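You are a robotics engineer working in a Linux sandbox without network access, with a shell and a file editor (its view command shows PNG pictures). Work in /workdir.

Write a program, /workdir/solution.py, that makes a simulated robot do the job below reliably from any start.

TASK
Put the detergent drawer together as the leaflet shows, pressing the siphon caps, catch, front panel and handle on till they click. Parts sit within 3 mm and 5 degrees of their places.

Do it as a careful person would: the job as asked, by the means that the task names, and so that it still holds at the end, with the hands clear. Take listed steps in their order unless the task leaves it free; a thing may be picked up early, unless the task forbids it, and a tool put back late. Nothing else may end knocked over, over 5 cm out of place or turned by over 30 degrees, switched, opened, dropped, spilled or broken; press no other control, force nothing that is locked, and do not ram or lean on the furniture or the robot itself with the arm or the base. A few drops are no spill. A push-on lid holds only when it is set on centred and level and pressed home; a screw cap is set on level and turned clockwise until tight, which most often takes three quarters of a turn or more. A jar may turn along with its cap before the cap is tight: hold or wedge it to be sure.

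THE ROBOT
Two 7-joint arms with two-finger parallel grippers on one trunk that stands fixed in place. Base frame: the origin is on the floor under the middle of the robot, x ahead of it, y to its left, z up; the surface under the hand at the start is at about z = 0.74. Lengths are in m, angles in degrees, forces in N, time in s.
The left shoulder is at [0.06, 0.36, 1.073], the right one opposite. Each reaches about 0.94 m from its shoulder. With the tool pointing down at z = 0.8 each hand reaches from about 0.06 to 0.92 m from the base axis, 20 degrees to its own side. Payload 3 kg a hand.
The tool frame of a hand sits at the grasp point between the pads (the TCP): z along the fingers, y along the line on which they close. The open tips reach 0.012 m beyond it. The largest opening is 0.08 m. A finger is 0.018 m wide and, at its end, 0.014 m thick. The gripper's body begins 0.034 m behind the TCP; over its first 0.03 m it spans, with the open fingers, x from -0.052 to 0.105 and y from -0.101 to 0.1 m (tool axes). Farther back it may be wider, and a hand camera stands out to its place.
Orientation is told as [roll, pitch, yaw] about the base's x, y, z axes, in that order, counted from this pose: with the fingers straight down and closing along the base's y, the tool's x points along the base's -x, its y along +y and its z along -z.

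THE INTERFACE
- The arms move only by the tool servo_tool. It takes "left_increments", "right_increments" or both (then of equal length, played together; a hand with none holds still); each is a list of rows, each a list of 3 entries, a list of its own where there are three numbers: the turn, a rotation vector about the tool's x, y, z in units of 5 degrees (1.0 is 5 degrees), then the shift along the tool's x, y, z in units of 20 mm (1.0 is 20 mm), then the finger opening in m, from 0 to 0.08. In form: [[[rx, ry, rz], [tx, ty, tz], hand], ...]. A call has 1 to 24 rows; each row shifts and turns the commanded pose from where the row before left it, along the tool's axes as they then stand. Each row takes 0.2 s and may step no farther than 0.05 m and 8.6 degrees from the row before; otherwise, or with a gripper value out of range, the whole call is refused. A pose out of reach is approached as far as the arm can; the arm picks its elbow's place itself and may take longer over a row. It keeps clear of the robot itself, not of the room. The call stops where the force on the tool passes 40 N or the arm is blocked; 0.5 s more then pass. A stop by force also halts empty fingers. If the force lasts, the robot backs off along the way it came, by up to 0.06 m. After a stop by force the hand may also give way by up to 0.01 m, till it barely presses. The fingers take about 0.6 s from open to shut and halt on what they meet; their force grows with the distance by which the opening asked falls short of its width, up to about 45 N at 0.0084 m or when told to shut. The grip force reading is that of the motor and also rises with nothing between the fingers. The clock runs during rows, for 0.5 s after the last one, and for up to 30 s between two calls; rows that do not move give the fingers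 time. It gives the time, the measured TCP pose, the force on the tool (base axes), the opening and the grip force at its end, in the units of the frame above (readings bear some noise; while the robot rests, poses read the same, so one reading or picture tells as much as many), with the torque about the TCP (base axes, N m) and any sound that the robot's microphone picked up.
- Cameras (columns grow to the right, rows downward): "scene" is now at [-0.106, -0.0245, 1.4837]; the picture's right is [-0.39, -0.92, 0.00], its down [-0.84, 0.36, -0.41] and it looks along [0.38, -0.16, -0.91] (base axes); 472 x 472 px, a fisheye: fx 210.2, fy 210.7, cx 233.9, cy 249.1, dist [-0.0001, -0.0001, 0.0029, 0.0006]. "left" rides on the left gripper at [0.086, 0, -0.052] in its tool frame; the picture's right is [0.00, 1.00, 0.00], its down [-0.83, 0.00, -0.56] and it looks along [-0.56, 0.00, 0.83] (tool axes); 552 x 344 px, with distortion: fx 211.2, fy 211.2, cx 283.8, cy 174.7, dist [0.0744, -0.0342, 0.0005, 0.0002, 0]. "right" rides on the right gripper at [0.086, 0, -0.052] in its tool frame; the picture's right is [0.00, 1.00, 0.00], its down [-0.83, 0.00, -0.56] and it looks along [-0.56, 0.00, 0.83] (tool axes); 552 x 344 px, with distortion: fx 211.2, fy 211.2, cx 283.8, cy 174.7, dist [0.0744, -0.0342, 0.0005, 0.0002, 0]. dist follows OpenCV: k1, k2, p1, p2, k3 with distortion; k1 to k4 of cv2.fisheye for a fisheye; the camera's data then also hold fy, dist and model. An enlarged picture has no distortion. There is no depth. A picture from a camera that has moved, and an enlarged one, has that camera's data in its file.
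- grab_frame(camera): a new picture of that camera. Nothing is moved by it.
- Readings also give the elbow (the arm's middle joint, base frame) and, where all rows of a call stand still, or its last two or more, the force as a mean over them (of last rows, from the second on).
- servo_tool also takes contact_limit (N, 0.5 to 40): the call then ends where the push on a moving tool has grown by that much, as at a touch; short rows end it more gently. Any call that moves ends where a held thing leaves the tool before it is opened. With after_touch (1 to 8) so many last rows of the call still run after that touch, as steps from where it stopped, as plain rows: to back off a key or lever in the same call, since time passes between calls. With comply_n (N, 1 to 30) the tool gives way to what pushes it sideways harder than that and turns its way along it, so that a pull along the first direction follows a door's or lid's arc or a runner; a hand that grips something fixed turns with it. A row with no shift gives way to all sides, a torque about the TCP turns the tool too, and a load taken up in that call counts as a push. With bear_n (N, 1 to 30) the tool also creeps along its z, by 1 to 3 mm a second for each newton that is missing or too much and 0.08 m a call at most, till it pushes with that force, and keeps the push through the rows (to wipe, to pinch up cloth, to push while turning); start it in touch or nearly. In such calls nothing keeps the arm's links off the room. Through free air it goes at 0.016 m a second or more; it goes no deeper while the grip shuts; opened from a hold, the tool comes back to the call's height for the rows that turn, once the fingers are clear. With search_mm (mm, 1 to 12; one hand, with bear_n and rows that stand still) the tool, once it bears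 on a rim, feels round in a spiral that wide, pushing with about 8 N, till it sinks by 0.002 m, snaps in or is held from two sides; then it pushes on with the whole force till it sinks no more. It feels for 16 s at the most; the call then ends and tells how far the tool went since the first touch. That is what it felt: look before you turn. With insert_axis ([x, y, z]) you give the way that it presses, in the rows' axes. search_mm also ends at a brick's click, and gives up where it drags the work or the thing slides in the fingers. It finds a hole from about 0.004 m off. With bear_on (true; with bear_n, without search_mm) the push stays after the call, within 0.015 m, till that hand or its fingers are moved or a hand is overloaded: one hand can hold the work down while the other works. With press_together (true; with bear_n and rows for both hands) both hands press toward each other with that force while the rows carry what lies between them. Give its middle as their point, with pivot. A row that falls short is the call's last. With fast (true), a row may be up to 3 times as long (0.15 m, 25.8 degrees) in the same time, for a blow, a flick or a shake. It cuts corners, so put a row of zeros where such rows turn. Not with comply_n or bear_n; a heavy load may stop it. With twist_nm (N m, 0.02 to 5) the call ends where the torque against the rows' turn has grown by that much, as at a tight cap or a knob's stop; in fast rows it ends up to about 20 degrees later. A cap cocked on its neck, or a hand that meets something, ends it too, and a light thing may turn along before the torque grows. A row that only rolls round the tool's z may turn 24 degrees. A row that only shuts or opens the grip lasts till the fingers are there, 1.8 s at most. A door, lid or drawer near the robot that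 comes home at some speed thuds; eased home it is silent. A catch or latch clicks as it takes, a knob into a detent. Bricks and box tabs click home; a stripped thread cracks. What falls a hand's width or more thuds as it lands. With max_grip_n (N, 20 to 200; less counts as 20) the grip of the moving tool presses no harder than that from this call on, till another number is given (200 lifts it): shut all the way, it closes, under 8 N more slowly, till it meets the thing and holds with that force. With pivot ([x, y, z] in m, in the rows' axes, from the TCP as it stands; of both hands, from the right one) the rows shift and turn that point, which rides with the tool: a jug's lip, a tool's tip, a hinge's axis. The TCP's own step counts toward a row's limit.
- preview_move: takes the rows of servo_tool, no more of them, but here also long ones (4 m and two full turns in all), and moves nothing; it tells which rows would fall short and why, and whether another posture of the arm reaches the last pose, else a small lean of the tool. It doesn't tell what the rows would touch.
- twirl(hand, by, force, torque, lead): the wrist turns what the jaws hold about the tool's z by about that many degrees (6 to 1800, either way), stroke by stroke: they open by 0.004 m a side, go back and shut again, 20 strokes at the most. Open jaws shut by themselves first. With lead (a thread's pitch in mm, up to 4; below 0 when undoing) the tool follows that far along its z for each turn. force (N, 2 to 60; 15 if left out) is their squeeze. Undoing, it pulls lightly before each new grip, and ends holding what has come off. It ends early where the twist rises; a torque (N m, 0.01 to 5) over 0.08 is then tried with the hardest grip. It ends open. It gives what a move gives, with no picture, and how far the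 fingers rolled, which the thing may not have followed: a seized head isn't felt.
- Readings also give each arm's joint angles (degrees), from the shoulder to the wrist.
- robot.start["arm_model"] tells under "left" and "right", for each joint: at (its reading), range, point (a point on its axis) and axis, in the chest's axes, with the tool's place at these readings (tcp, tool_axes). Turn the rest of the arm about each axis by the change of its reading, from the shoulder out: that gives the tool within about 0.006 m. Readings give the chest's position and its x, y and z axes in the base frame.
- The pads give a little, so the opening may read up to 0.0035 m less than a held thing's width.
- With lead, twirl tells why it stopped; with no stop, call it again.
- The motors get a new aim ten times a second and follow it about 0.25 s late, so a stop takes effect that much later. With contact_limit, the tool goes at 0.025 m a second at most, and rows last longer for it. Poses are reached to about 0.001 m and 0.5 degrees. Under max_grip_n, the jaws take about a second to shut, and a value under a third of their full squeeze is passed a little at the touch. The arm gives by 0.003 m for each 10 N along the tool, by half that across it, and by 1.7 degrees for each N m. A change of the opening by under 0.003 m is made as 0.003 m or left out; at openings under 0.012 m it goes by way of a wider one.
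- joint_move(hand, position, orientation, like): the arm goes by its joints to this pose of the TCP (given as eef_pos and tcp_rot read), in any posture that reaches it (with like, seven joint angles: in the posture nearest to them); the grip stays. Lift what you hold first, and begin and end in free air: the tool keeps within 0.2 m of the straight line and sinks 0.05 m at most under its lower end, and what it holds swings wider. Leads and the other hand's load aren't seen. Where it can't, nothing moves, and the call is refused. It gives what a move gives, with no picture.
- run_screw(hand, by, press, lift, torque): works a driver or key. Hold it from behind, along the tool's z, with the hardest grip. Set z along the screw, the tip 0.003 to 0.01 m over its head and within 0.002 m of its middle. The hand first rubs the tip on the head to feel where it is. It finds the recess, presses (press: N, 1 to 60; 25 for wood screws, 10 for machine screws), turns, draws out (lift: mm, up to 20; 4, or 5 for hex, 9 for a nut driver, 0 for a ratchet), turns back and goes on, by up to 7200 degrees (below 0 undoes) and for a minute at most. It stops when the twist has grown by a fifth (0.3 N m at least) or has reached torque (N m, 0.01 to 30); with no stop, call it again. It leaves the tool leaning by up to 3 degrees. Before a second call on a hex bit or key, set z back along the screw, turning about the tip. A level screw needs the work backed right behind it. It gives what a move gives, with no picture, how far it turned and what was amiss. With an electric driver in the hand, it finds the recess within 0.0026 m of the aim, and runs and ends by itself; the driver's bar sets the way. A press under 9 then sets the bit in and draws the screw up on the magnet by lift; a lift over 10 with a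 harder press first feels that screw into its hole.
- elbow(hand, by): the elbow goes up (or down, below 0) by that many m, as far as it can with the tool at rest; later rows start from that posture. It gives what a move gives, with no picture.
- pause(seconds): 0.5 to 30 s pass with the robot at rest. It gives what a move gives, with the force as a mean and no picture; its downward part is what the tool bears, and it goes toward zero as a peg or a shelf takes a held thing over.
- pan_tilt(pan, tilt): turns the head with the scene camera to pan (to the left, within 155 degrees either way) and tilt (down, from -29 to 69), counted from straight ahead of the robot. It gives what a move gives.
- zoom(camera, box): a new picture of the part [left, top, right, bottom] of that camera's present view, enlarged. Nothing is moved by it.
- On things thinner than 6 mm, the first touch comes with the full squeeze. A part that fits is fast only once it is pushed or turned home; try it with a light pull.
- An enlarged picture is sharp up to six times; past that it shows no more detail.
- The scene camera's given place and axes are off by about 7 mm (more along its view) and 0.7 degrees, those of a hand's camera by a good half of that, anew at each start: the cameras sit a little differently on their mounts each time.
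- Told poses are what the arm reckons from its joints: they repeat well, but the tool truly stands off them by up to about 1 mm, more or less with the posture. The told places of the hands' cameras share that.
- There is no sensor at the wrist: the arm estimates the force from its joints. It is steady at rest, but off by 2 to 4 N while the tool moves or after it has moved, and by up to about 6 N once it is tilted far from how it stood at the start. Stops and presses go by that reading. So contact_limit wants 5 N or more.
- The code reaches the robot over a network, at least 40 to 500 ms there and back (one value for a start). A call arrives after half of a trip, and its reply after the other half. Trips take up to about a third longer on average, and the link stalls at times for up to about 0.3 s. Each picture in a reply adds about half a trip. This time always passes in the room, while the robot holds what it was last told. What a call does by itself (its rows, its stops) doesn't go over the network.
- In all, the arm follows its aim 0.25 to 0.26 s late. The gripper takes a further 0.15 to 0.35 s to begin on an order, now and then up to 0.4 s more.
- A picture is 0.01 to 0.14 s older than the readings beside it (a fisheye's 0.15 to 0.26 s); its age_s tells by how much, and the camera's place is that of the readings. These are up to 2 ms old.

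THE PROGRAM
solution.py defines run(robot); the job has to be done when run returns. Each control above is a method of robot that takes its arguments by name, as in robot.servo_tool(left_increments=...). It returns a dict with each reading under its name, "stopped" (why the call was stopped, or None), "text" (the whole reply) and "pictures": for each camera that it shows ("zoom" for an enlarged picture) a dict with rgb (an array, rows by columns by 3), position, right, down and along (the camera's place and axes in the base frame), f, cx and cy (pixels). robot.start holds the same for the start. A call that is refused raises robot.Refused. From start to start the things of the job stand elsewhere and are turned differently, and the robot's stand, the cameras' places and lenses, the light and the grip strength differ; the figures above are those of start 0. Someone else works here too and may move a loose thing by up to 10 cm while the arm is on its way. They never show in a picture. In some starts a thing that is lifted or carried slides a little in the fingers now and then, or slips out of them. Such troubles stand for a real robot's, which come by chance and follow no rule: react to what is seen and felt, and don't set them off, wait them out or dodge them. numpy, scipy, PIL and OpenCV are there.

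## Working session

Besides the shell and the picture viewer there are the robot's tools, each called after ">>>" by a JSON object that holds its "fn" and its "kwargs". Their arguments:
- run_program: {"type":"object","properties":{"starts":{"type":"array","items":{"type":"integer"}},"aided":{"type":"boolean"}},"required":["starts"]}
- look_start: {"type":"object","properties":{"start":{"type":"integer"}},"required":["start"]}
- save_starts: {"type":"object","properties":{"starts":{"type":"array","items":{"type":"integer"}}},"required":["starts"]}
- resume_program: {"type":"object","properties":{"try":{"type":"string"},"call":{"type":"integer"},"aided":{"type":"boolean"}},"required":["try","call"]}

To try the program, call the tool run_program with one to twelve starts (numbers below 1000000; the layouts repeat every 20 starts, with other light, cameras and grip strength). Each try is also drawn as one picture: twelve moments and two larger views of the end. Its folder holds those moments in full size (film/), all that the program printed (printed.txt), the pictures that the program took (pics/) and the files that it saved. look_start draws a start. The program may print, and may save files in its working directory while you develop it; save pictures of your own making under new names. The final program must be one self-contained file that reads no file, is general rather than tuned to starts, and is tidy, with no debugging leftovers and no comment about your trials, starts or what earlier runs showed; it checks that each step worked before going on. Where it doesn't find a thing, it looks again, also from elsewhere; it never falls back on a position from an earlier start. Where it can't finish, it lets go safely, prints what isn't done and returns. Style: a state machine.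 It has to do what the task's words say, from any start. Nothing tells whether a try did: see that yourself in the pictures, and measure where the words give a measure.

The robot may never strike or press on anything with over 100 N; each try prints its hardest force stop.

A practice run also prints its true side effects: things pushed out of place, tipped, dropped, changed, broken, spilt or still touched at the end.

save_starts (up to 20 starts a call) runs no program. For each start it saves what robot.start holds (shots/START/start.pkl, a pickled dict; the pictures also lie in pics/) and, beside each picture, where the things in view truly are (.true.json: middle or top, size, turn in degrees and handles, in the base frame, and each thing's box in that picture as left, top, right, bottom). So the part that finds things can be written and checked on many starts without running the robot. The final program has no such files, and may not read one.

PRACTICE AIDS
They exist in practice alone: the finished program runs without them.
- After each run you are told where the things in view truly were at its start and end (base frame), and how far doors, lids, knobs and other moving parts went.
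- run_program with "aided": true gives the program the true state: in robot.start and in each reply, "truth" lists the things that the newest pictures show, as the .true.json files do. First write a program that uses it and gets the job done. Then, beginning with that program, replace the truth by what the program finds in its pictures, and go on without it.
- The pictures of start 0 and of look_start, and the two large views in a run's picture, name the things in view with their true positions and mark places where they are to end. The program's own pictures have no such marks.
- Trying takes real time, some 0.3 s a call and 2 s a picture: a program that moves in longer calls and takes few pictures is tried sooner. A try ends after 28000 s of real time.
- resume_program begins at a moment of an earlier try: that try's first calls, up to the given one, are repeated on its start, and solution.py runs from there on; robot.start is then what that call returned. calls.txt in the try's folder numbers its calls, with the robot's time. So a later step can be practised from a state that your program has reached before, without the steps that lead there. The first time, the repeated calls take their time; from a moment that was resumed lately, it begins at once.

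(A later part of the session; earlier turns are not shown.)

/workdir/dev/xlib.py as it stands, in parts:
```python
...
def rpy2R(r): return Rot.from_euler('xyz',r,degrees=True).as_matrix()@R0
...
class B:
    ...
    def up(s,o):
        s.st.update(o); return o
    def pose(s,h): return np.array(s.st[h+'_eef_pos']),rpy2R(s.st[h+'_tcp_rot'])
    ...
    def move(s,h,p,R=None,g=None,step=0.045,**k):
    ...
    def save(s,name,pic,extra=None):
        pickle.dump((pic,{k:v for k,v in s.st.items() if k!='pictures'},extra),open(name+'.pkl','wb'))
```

View /tmp/b.png

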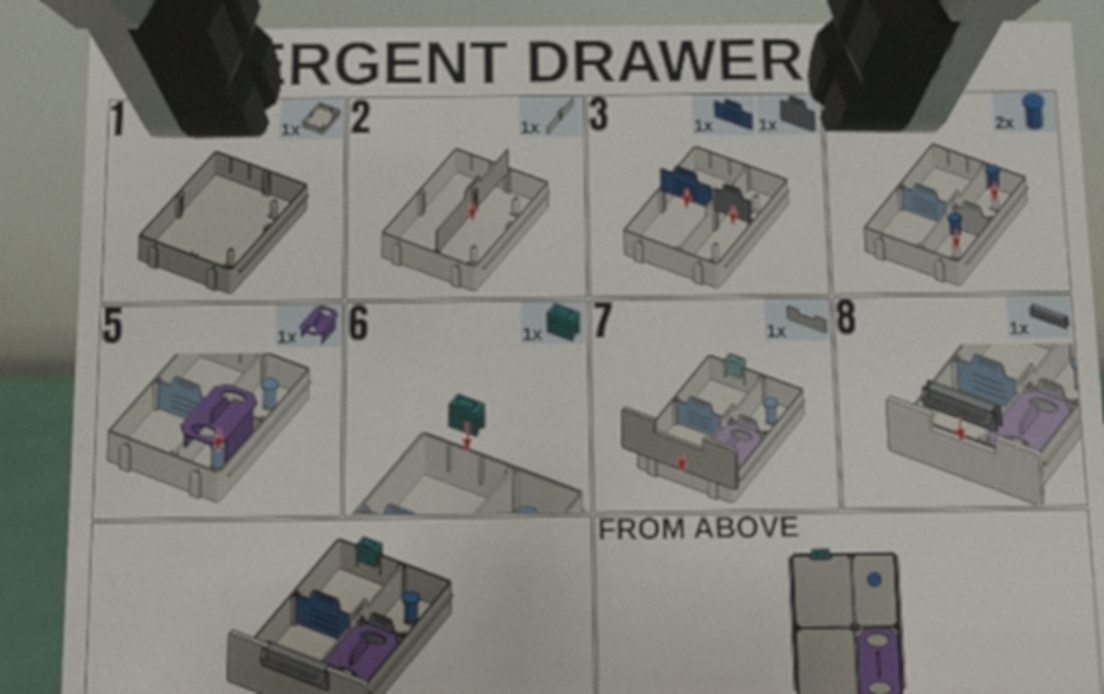

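View /workdir/runs/003_start1/film.png

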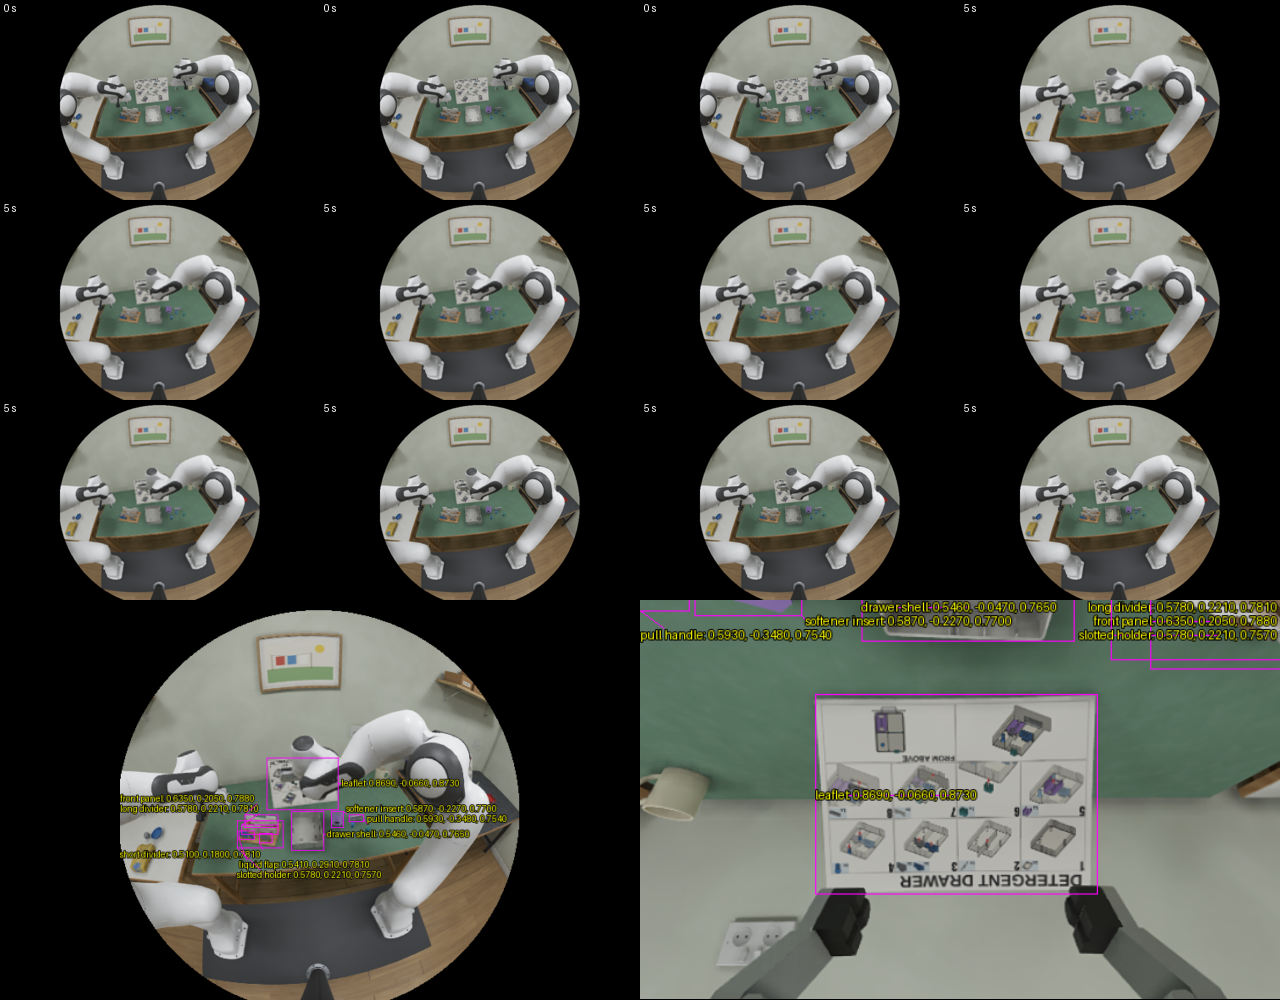

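```bash
cd /workdir && cat >> dev/xlib.py <<'EOF'
    def project(s,h,P):
        p,R=s.pose(h); c=s.r.start['pictures'][h]
        p0=np.array(s.r.start[h+'_eef_pos']);Ra=rpy2R(s.r.start[h+'_tcp_rot'])
        C=p+R@Ra.T@(np.array(c['position'])-p0); M=R@Ra.T@np.array([c['right'],c['down'],c['along']]).T
        q=(np.atleast_2d(P)-C)@M; x=q[:,:2]/q[:,2:]; r2=(x**2).sum(1,keepdims=True); d=c['dist']
        x=x*(1+d[0]*r2+d[1]*r2**2)
        return x*c['f']+[c['cx'],c['cy']], q[:,2]
    def zoomat(s,h,P,z,name=None):
        uv,_=s.project(h,P); u,v=uv[0]; w=552/z/2; hh=344/z/2
        u=np.clip(u,w,552-w); v=np.clip(v,hh,344-hh)
        o=s.r.zoom(camera=h,box=[int(u-w),int(v-hh),int(u+w),int(v+hh)])
        s.up(o)
        if name: s.save(name,o['pictures']['zoom'],o.get('truth'))
        return o['pictures']['zoom']
    def grab(s,h,name=None):
        o=s.up(s.r.grab_frame(camera=h))
        if name: s.save(name,o['pictures'][h],o.get('truth'))
        return o['pictures'][h]
    def lookat(s,h,P,dist,yaw,pitch=0,roll=0,off=0,**k):
        R=rpy2R([0,0,yaw])@Rot.from_euler('yx',[pitch,roll],degrees=True).as_matrix()
        a=np.radians(34.2-off); d=R@np.array([-np.sin(a),0,np.cos(a)])
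        p=np.array(P)-d*dist-R@np.array([0.086,0,-0.052])
        o=s.move(h,p,R,**k)
        e=np.linalg.norm(s.pose(h)[0]-p)
        if e>0.003: print('short',e,p)
EOF
cat dev/xlib.py > solution.py; cat >> solution.py <<'EOF'
def run(robot):
    b=B(robot)
    o=b.move('left',[0.45,0.35,1.05],[0,0,0])
    o=b.move('right',[0.66,-0.066,1.02],[0,-30,0])
    c=np.array([0.869,-0.066,0.873]); up=np.array([0.16,0,0.25]);up/=np.linalg.norm(up)
    for r,a in enumerate([0.07,-0.015]):
        for k,y in enumerate([0.15,0.05,-0.05,-0.15]):
            b.zoomat('right',c+up*a+[0,y,0],6,f'L{r}{k}')
    for k,y in enumerate([0.1,-0.1]):
        b.zoomat('right',c+up*-0.10+[0,y,0],6,f'L2{k}')
    S=np.array([0.546,-0.047,0.765])
    b.move('right',[0.55,-0.1,1.0],[0,0,0])
    b.lookat('right',S,0.3,0,-34)
    b.zoomat('right',S,1.7,'S_top')
    for i,(dx,dy) in enumerate([(-.075,-.04),(-.075,.04),(0,-.04),(0,.04),(.075,-.04),(.075,.04)]):
        b.zoomat('right',S+[dx,dy,0],5,f'S_top{i}')
    for yaw in (0,90,-90,-180):
        if yaw==-90: b.lookat('right',S,0.25,0,0)
        if yaw==-180: b.lookat('right',S,0.25,-135,0)
        b.lookat('right',S,0.25,yaw,5)
        b.zoomat('right',S,1.5,f'S_y{yaw}')
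EOF
```

```text
(no output)
```

>>> {"fn": "run_program", "kwargs": {"starts": [1], "aided": true}}

```text
start 1: the program ran to its end; ended at 24 s after 31 calls; force stops 0; side effects: none; picture: runs/004_start1/film.png
truly, at the start (base frame, m): drawer shell middle [0.546, -0.047, 0.765], turned -92.0 degrees; long divider middle [0.578, 0.221, 0.781], turned -15.0 degrees; short divider middle [0.51, 0.18, 0.781], turned -105.0 degrees; liquid flap middle [0.541, 0.291, 0.781], turned -105.0 degrees; softener insert middle [0.587, -0.227, 0.77], turned -108.0 degrees; siphon cap middle [0.542, -0.309, 0.756], turned -77.0 degrees; siphon cap middle [0.477, -0.235, 0.756], turned -81.0 degrees; stop catch middle [0.499, -0.39, 0.755], turned -56.0 degrees; front panel middle [0.635, 0.205, 0.788], turned -105.0 degrees; pull handle middle [0.593, -0.348, 0.754], turned -85.0 degrees; slotted holder middle [0.578, 0.221, 0.757], turned -105.0 degrees
truly, at the end (base frame, m): drawer shell middle [0.546, -0.047, 0.765], turned -92.0 degrees; long divider middle [0.578, 0.221, 0.781], turned -15.0 degrees; short divider middle [0.51, 0.18, 0.781], turned -105.0 degrees; liquid flap middle [0.541, 0.291, 0.781], turned -105.0 degrees; softener insert middle [0.587, -0.227, 0.77], turned -108.0 degrees; siphon cap middle [0.542, -0.309, 0.756], turned -77.0 degrees; siphon cap middle [0.477, -0.235, 0.756], turned -81.0 degrees; stop catch middle [0.499, -0.39, 0.755], turned -56.0 degrees; front panel middle [0.635, 0.205, 0.788], turned -105.0 degrees; pull handle middle [0.593, -0.348, 0.754], turned -85.0 degrees; slotted holder middle [0.578, 0.221, 0.757], turned -105.0 degrees; leaflet middle [0.869, -0.066, 0.873], turned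 -89.0 degrees
short 0.007789441799729908 [ 0.58455206 -0.00844794  0.91977014]
short 0.04011707641201584 [ 0.58682427 -0.047       0.923933  ]
```

```bash
cd /workdir; cat > dev/mont.py <<'EOF'
import sys,pickle,numpy as np
from PIL import Image,ImageDraw
# usage: mont.py out cols scale rot files...
out,cols,scale,rot=sys.argv[1],int(sys.argv[2]),float(sys.argv[3]),int(sys.argv[4])
ims=[]
for f in sys.argv[5:]:
    im=Image.fromarray(pickle.load(open(f,'rb'))[0]['rgb']) if f.endswith('pkl') else Image.open(f).convert('RGB')
    if rot: im=im.rotate(rot,expand=True)
    im=im.resize((int(im.width*scale),int(im.height*scale)),Image.LANCZOS)
    ImageDraw.Draw(im).text((3,3),f.split('/')[-1],fill=(255,255,0))
    ims.append(im)
w=max(i.width for i in ims);h=max(i.height for i in ims)
M=Image.new('RGB',(w*cols,h*((len(ims)+cols-1)//cols)))
for k,i in enumerate(ims): M.paste(i,(k%cols*w,k//cols*h))
M.save(out)
EOF
cd runs/004_start1; python3 ../../dev/mont.py /tmp/a.png 3 1 180 L0?.pkl L1?.pkl L21.pkl;  python3 ../../dev/mont.py /tmp/b.png 2 1.4 0 S_top?.pkl; python3 ../../dev/mont.py /tmp/c.png 2 1.4 180 S_y*.pkl
```

```text
(no output)
```

View /tmp/a.png

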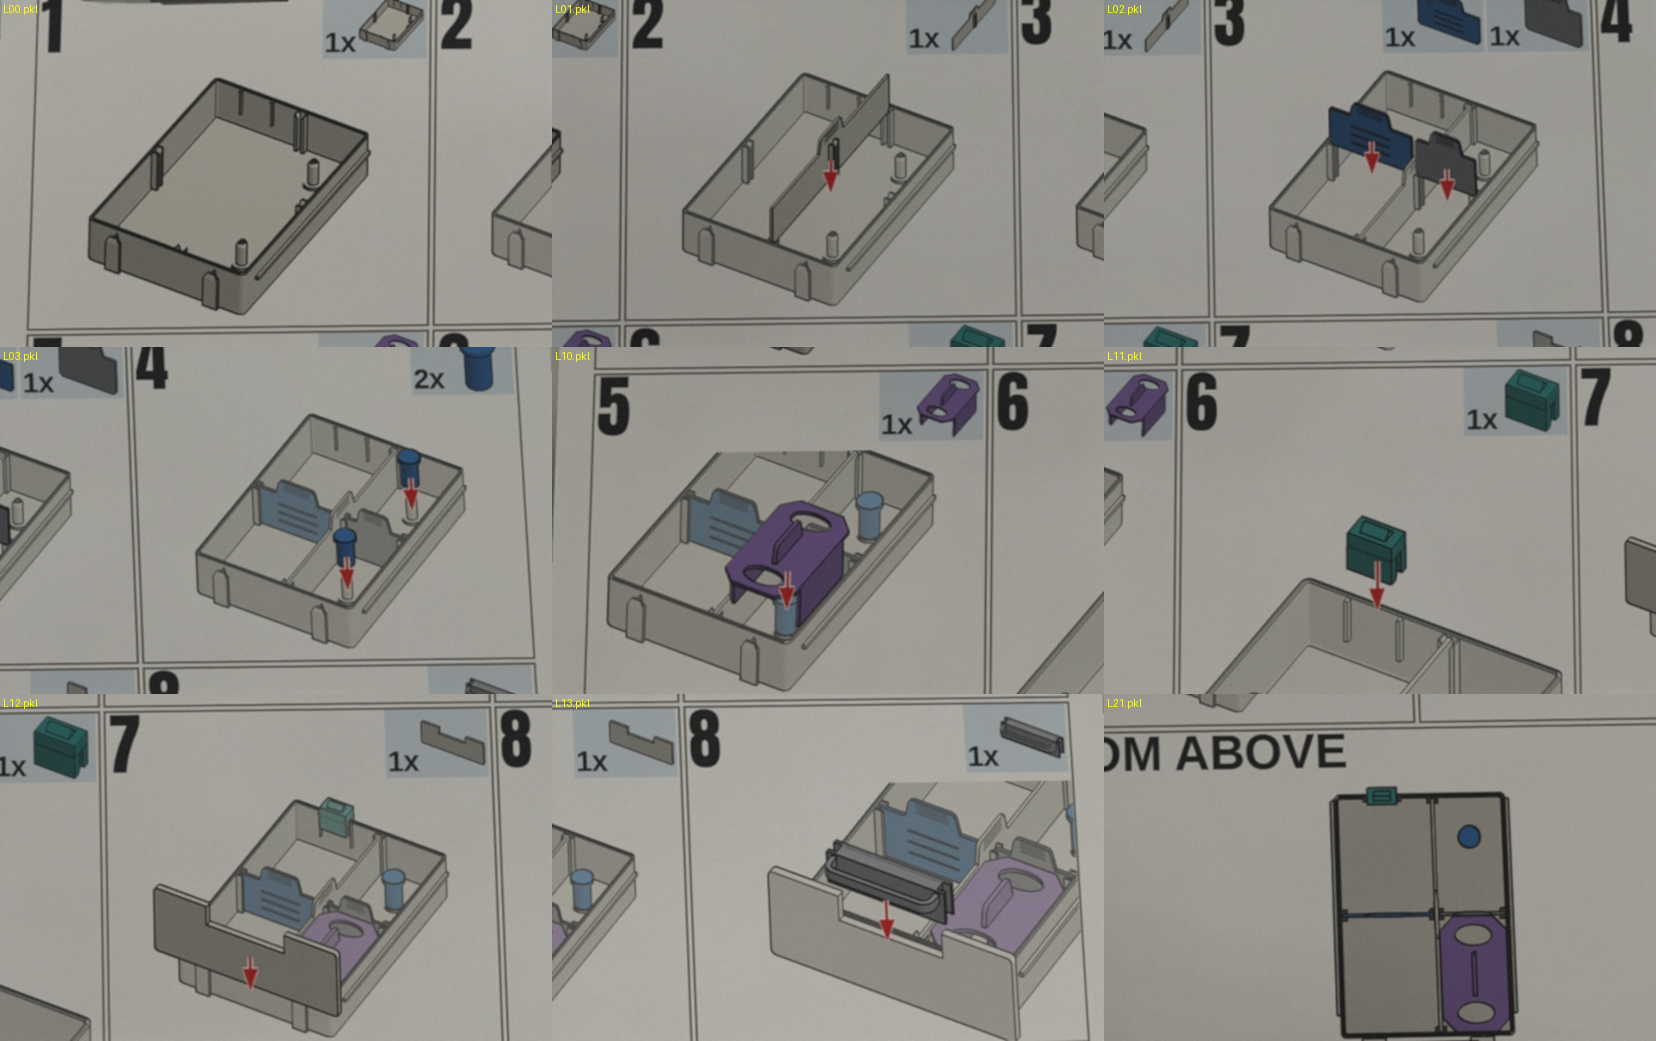

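View /tmp/c.png

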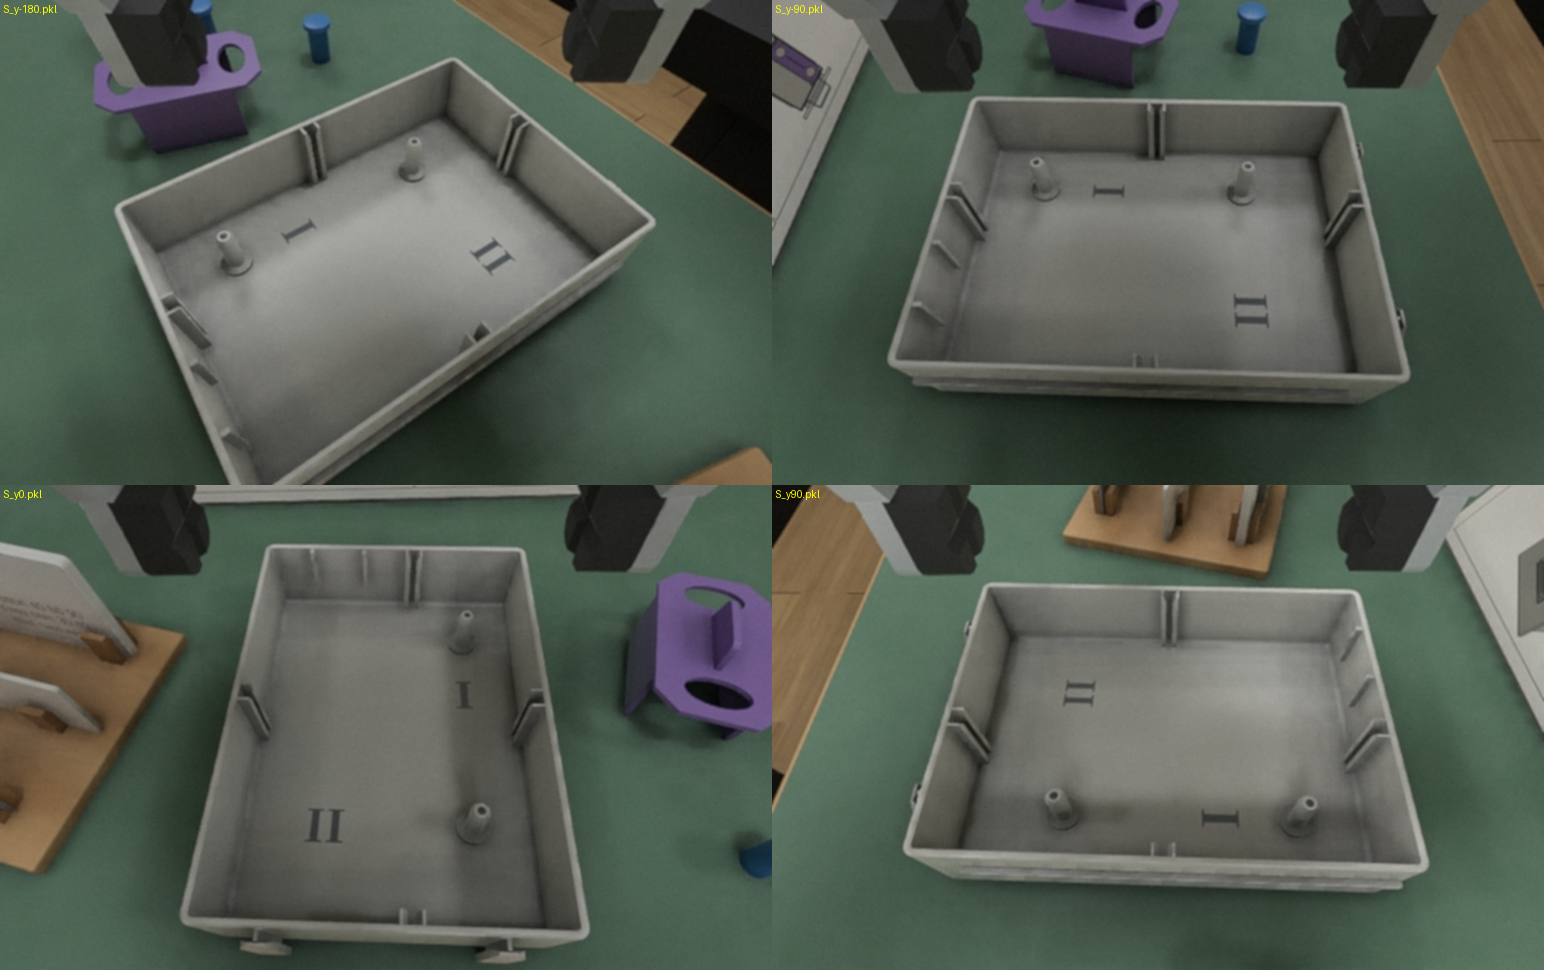

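View /tmp/b.png

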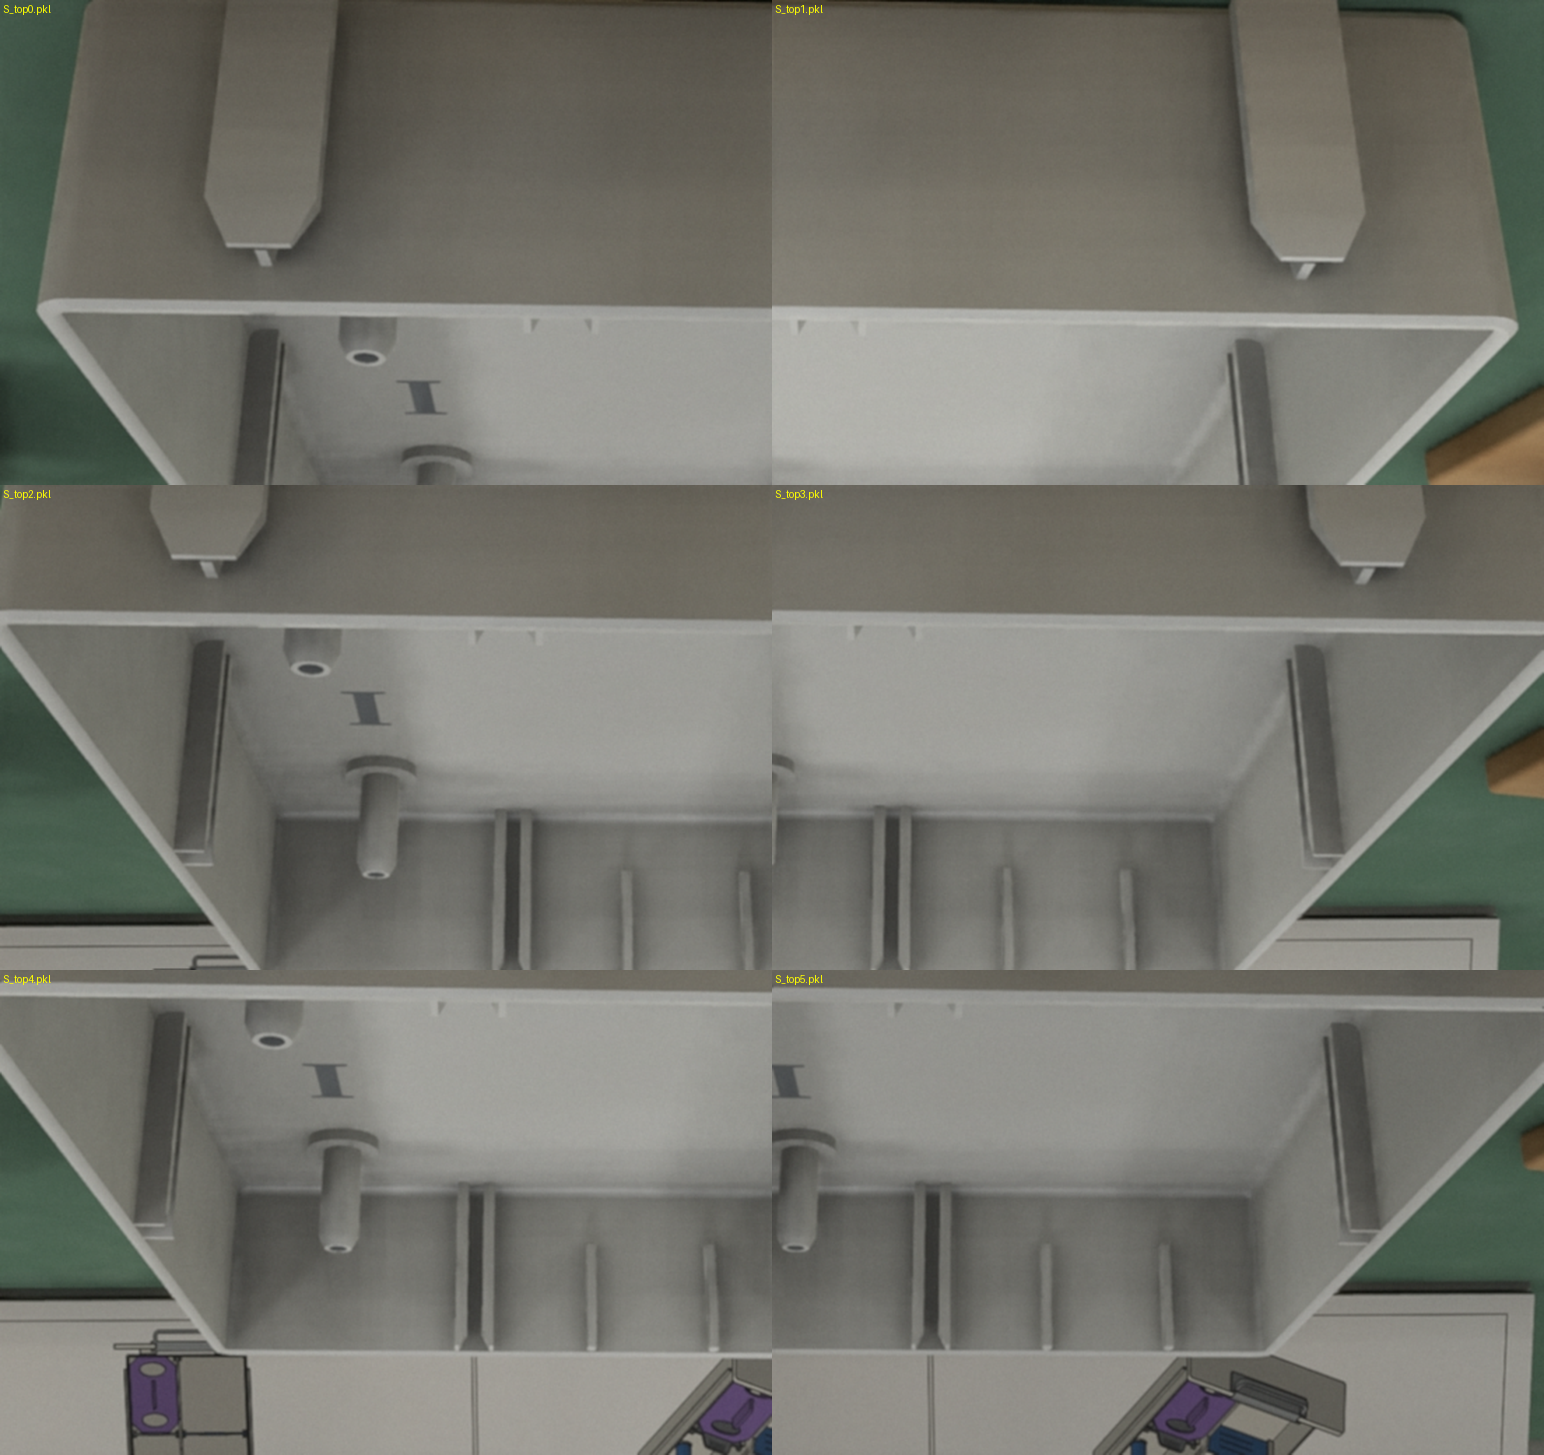

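```bash
cd /workdir; python3 - <<'EOF'
import pickle,numpy as np
from PIL import Image,ImageDraw
M=Image.new('RGB',(4*414,5*258))
for s in range(20):
    im=Image.fromarray(pickle.load(open(f'shots/{s}/start.pkl','rb'))['pictures']['right']['rgb']).resize((414,258),Image.LANCZOS)
    ImageDraw.Draw(im).text((3,3),str(s),fill=(255,255,0))
    M.paste(im,(s%4*414,s//4*258))
M.save('/tmp/a.png')
for s in range(20):
    p=pickle.load(open(f'shots/{s}/start.pkl','rb'))['pictures']
    print(s,[(p[c]['f'],p[c]['cx'],p[c]['cy'],p[c]['dist'].tolist()[:2],p[c]['rgb'].shape[:2]) for c in('left','right')],p['scene']['position'],p['scene']['f'])
EOF
```

```text
0 [(211.2, 283.8, 174.7, [0.0744, -0.0342], (344, 552)), (211.2, 283.8, 174.7, [0.0744, -0.0342], (344, 552))] [-0.106  -0.0245  1.4837] 210.2
1 [(211.2, 283.8, 174.7, [0.0744, -0.0342], (344, 552)), (211.2, 283.8, 174.7, [0.0744, -0.0342], (344, 552))] [-0.077  -0.0133  1.5129] 210.2
2 [(211.2, 283.8, 174.7, [0.0744, -0.0342], (344, 552)), (211.2, 283.8, 174.7, [0.0744, -0.0342], (344, 552))] [-0.0847  0.0017  1.5001] 210.2
3 [(211.2, 283.8, 174.7, [0.0744, -0.0342], (344, 552)), (211.2, 283.8, 174.7, [0.0744, -0.0342], (344, 552))] [-7.0300e-02 -1.0000e-03  1.5245e+00] 210.2
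4 [(211.2, 283.8, 174.7, [0.0744, -0.0342], (344, 552)), (211.2, 283.8, 174.7, [0.0744, -0.0342], (344, 552))] [-0.0723 -0.0404  1.5478] 210.2
5 [(211.2, 283.8, 174.7, [0.0744, -0.0342], (344, 552)), (211.2, 283.8, 174.7, [0.0744, -0.0342], (344, 552))] [-0.0877 -0.0163  1.4983] 210.2
6 [(211.2, 283.8, 174.7, [0.0744, -0.0342], (344, 552)), (211.2, 283.8, 174.7, [0.0744, -0.0342], (344, 552))] [-0.0829 -0.0107  1.5033] 210.2
7 [(211.2, 283.8, 174.7, [0.0744, -0.0342], (344, 552)), (211.2, 283.8, 174.7, [0.0744, -0.0342], (344, 552))] [-0.0883 -0.0115  1.4967] 210.2
8 [(211.2, 283.8, 174.7, [0.0744, -0.0342], (344, 552)), (211.2, 283.8, 174.7, [0.0744, -0.0342], (344, 552))] [-0.1     0.0193  1.4869] 210.2
9 [(211.2, 283.8, 174.7, [0.0744, -0.0342], (344, 552)), (211.2, 283.8, 174.7, [0.0744, -0.0342], (344, 552))] [-0.0921  0.0087  1.4922] 210.2
10 [(211.2, 283.8, 174.7, [0.0744, -0.0342], (344, 552)), (211.2, 283.8, 174.7, [0.0744, -0.0342], (344, 552))] [-0.0712 -0.0039  1.5226] 210.2
11 [(211.2, 283.8, 174.7, [0.0744, -0.0342], (344, 552)), (211.2, 283.8, 174.7, [0.0744, -0.0342], (344, 552))] [-7.0700e-02  3.0000e-04  1.5236e+00] 210.2
12 [(211.2, 283.8, 174.7, [0.0744, -0.0342], (344, 552)), (211.2, 283.8, 174.7, [0.0744, -0.0342], (344, 552))] [-0.0824 -0.004   1.503 ] 210.2
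13 [(211.2, 283.8, 174.7, [0.0744, -0.0342], (344, 552)), (211.2, 283.8, 174.7, [0.0744, -0.0342], (344, 552))] [-0.0717 -0.0204  1.5266] 210.2
14 [(211.2, 283.8, 174.7, [0.0744, -0.0342], (344, 552)), (211.2, 283.8, 174.7, [0.0744, -0.0342], (344, 552))] [-0.0752  0.0093  1.5151] 210.2
15 [(211.2, 283.8, 174.7, [0.0744, -0.0342], (344, 552)), (211.2, 283.8, 174.7, [0.0744, -0.0342], (344, 552))] [-0.081   0.0086  1.5051] 210.2
16 [(211.2, 283.8, 174.7, [0.0744, -0.0342], (344, 552)), (211.2, 283.8, 174.7, [0.0744, -0.0342], (344, 552))] [-0.0874  0.0138  1.498 ] 210.2
17 [(211.2, 283.8, 174.7, [0.0744, -0.0342], (344, 552)), (211.2, 283.8, 174.7, [0.0744, -0.0342], (344, 552))] [-0.0809  0.0152  1.507 ] 210.2
18 [(211.2, 283.8, 174.7, [0.0744, -0.0342], (344, 552)), (211.2, 283.8, 174.7, [0.0744, -0.0342], (344, 552))] [-0.074   0.0144  1.5187] 210.2
19 [(211.2, 283.8, 174.7, [0.0744, -0.0342], (344, 552)), (211.2, 283.8, 174.7, [0.0744, -0.0342], (344, 552))] [-0.082  -0.0199  1.507 ] 210.2
```

View /tmp/a.png

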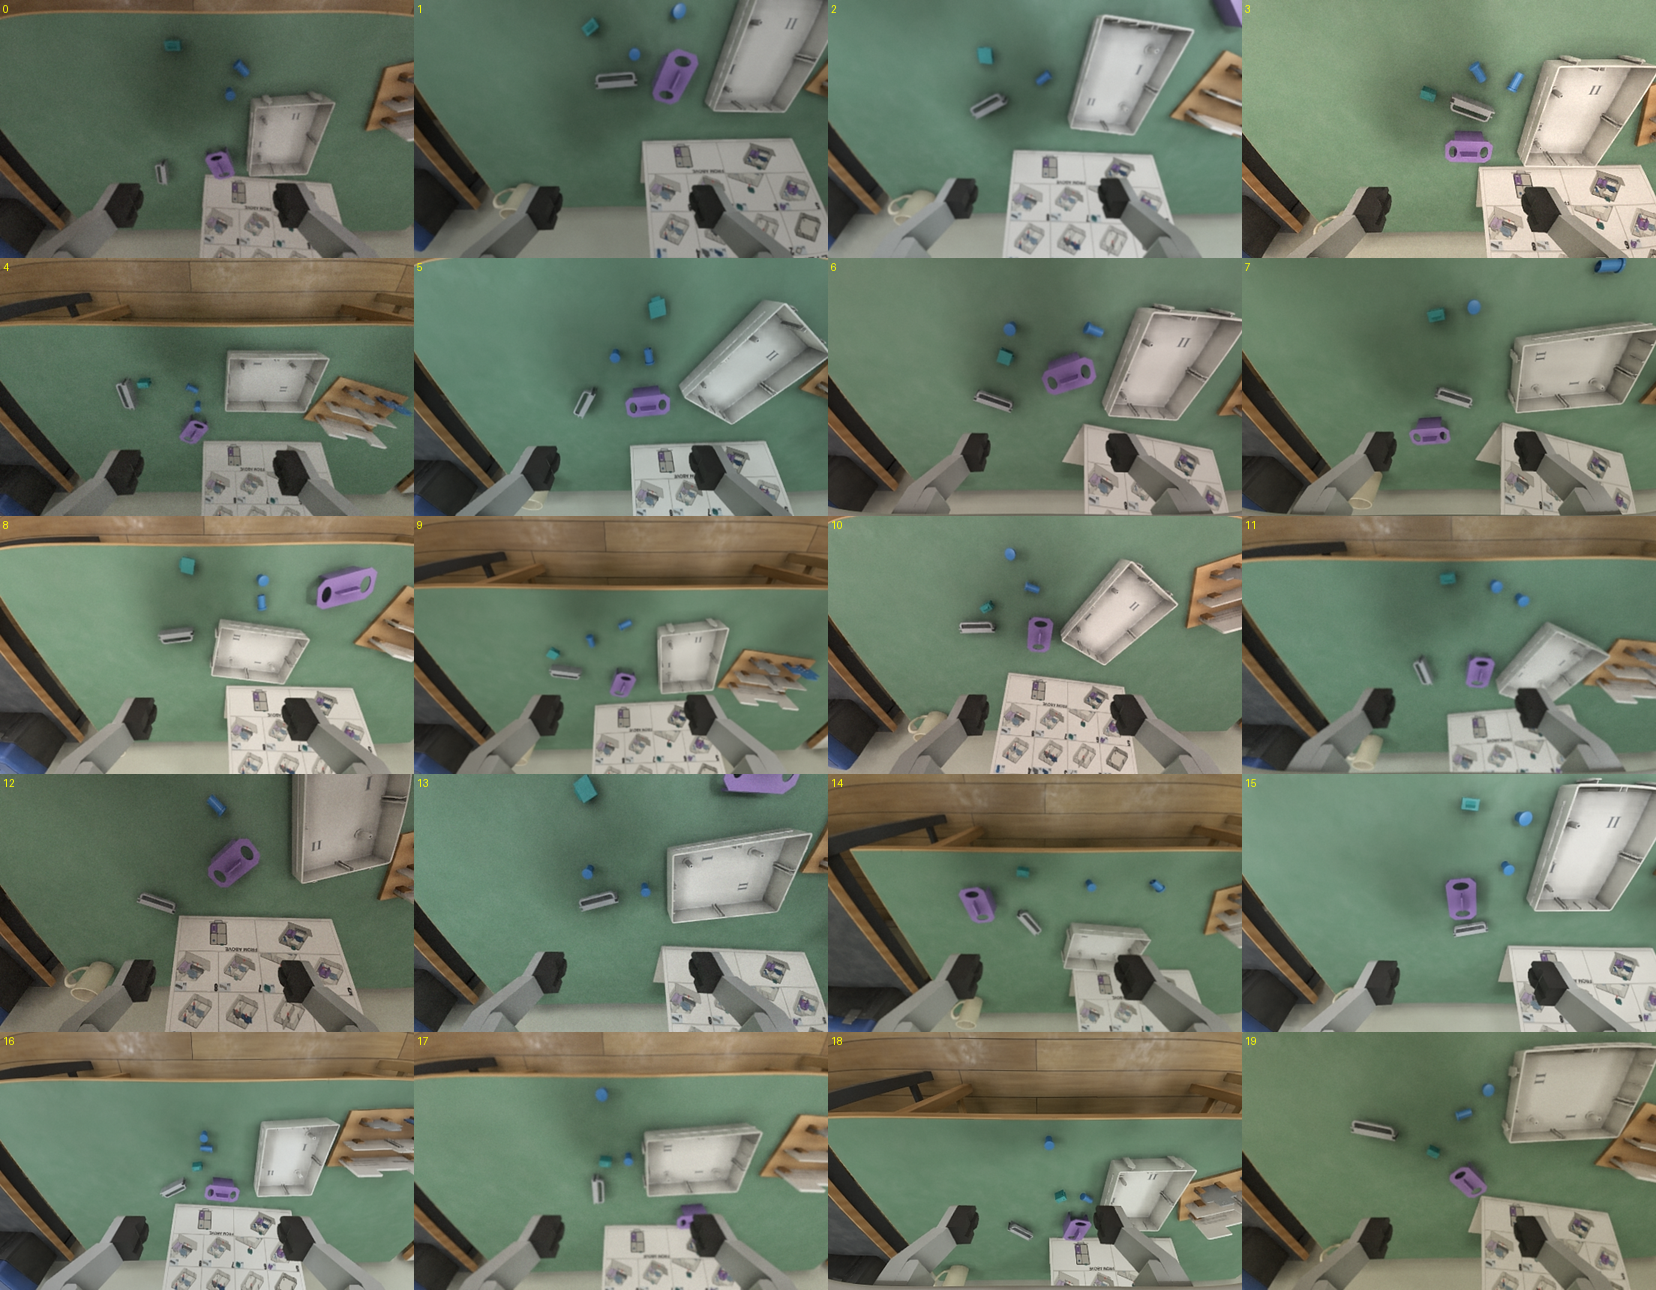

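```bash
cd /workdir && cat dev/xlib.py > solution.py; cat >> solution.py <<'EOF'
def run(robot):
    b=B(robot)
    T={}
    for t in robot.start['truth']: T.setdefault(t['name'],t)
    def loc(n,v):
        t=T[n]; return np.array(t['centre'])+Rot.from_euler('z',t['yaw'],degrees=True).apply(v)
    b.move('left',[0.40,0.5,1.05],[0,0,0])
    n='drawer shell'
    b.lookat('right',loc(n,[0,0,0]),0.3,0,34); b.zoomat('right',loc(n,[0,0,0]),1.6,'S_top')
    for i,v in enumerate([(0.015,-.105),(-0.048,-.105),(0.06,-.08),(0.075,0),(-.075,0),(0.045,.08),(-.02,.105)]):
        P=loc(n,[v[0],v[1],0.02]); b.lookat('right',P,0.16,0,34); b.zoomat('right',P,3,f'S_t{i}')
    for yaw in (70,-70):
        P=loc(n,[0,0,0]); b.lookat('right',P,0.25,yaw,15); b.zoomat('right',P,1.4,f'S_y{yaw}')
    P=loc(n,[0,-0.1,0]); b.lookat('right',P+[0,0,0.0],0.22,0,-25); b.zoomat('right',P,2,f'S_front')
    b.move('right',[0.5,-0.25,1.0],[0,0,0])
    for n,k,z,d in (('softener insert','I',2.6,0.2),('siphon cap','C',6,0.18),('stop catch','K',6,0.18),('pull handle','H',3.5,0.19)):
        P=loc(n,[0,0,0]); y0=(T[n]['yaw']+45)%90-45
        for j,(yaw,pit) in enumerate([(y0,34),(y0,-25),(y0+45,0),(y0+90,-25),(y0+90,10),(y0-90,-20)]):
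            if k=='C' and j>1: break
            if j==5: b.lookat('right',P,0.25,y0,0)
            b.lookat('right',P,d+(0.06 if pit<-10 else 0),yaw,pit); b.zoomat('right',P,min(6,z*(1.3 if pit<-10 else 1)),f'{k}{j}')
        b.lookat('right',P,0.27,0,0)
    b.move('right',[0.4,-0.4,1.05],[0,0,0])
    n='slotted holder'; P=loc(n,[0,0,0.02]); y0=T[n]['yaw']+90
    b.move('left',[0.5,0.25,1.05],[0,0,0])
    for j,(yaw,pit) in enumerate([(y0,34),(y0,0),(y0,-20),(y0+90,10),(y0+150,0),(y0+60,0),(y0-50,0),(y0-90,10)]):
        b.lookat('left',P,0.26,yaw,pit); b.zoomat('left',P,1.9,f'B{j}')
    for n,k,z in (('long divider','LD',5),('front panel','FP',3),('short divider','SD',5),('liquid flap','LF',4)):
        P=loc(n,[0,0,0.02]); b.lookat('left',P,0.17,y0,34); b.zoomat('left',P,z,f'{k}t')
        b.lookat('left',P,0.2,y0,-10); b.zoomat('left',P,z*0.8,f'{k}f')
EOF
```

```text
(no output)
```

>>> {"fn": "run_program", "kwargs": {"starts": [1], "aided": true}}

```text
start 1: the program ran to its end; ended at 120 s after 105 calls; force stops 0; side effects: none; picture: runs/005_start1/film.png
truly, at the start (base frame, m): drawer shell middle [0.546, -0.047, 0.765], turned -92.0 degrees; long divider middle [0.578, 0.221, 0.781], turned -15.0 degrees; short divider middle [0.51, 0.18, 0.781], turned -105.0 degrees; liquid flap middle [0.541, 0.291, 0.781], turned -105.0 degrees; softener insert middle [0.587, -0.227, 0.77], turned -108.0 degrees; siphon cap middle [0.542, -0.309, 0.756], turned -77.0 degrees; siphon cap middle [0.477, -0.235, 0.756], turned -81.0 degrees; stop catch middle [0.499, -0.39, 0.755], turned -56.0 degrees; front panel middle [0.635, 0.205, 0.788], turned -105.0 degrees; pull handle middle [0.593, -0.348, 0.754], turned -85.0 degrees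; slotted holder middle [0.578, 0.221, 0.757], turned -105.0 degrees
truly, at the end (base frame, m): drawer shell middle [0.546, -0.047, 0.765], turned -92.0 degrees; long divider middle [0.578, 0.221, 0.781], turned -15.0 degrees; short divider middle [0.51, 0.18, 0.781], turned -105.0 degrees; liquid flap middle [0.541, 0.291, 0.781], turned -105.0 degrees; softener insert middle [0.587, -0.227, 0.77], turned -108.0 degrees; siphon cap middle [0.542, -0.309, 0.756], turned -77.0 degrees; siphon cap middle [0.477, -0.235, 0.756], turned -81.0 degrees; stop catch middle [0.499, -0.39, 0.755], turned -56.0 degrees; front panel middle [0.635, 0.205, 0.788], turned -105.0 degrees; pull handle middle [0.593, -0.348, 0.754], turned -85.0 degrees; slotted holder middle [0.578, 0.221, 0.757], turned -105.0 degrees; leaflet middle [0.869, -0.066, 0.873], turned -89.0 degrees
short 0.03299106183969223 [ 0.69329472 -0.03067663  0.85379848]
short 0.025357020546857505 [ 0.47623749 -0.309       0.92731176]
short 0.10502093827382945 [ 0.5334804  -0.36674267  0.84379836]
short 0.04712489511075292 [ 0.49610447 -0.4048962   0.8518745 ]
short 0.11625016126507949 [ 0.55840404 -0.47807012  0.86710745]
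short 0.05606042037817841 [ 0.49795005 -0.38844339  0.85303787]
short 0.04161551560205527 [ 0.45380017 -0.42048767  0.90977014]
short 0.01778534212033466 [ 0.44528577 -0.31036538  0.87593956]
short 0.03175819595898521 [ 0.43323749 -0.39        0.92631176]
short 0.20345872531679046 [ 0.63439784 -0.34437816  0.8527983 ]
short 0.03779320888914441 [ 0.57963269 -0.36393054  0.85914531]
short 0.11159259589916444 [ 0.60300734 -0.46238443  0.87122788]
short 0.05171357409343097 [ 0.59319363 -0.35021316  0.86115908]
short 0.04838544767074372 [ 0.53868662 -0.3527518   0.90877014]
short 0.09168453240576661 [ 0.58392122 -0.24422905  0.88078913]
short 0.06253986763886671 [ 0.52723749 -0.348       0.92531176]
```

```bash
cd /workdir/runs/005_start1; python3 ../../dev/mont.py /tmp/a.png 3 1 180 H?.pkl K0.pkl K1.pkl K2.pkl K3.pkl C0.pkl C1.pkl;  python3 ../../dev/mont.py /tmp/b.png 3 1 180 B?.pkl LDt.pkl LDf.pkl FPt.pkl SDf.pkl; python3 ../../dev/mont.py /tmp/c.png 3 1 180 S_t*.pkl I0.pkl I1.pkl I2.pkl I3.pkl
```

```text
(no output)
```

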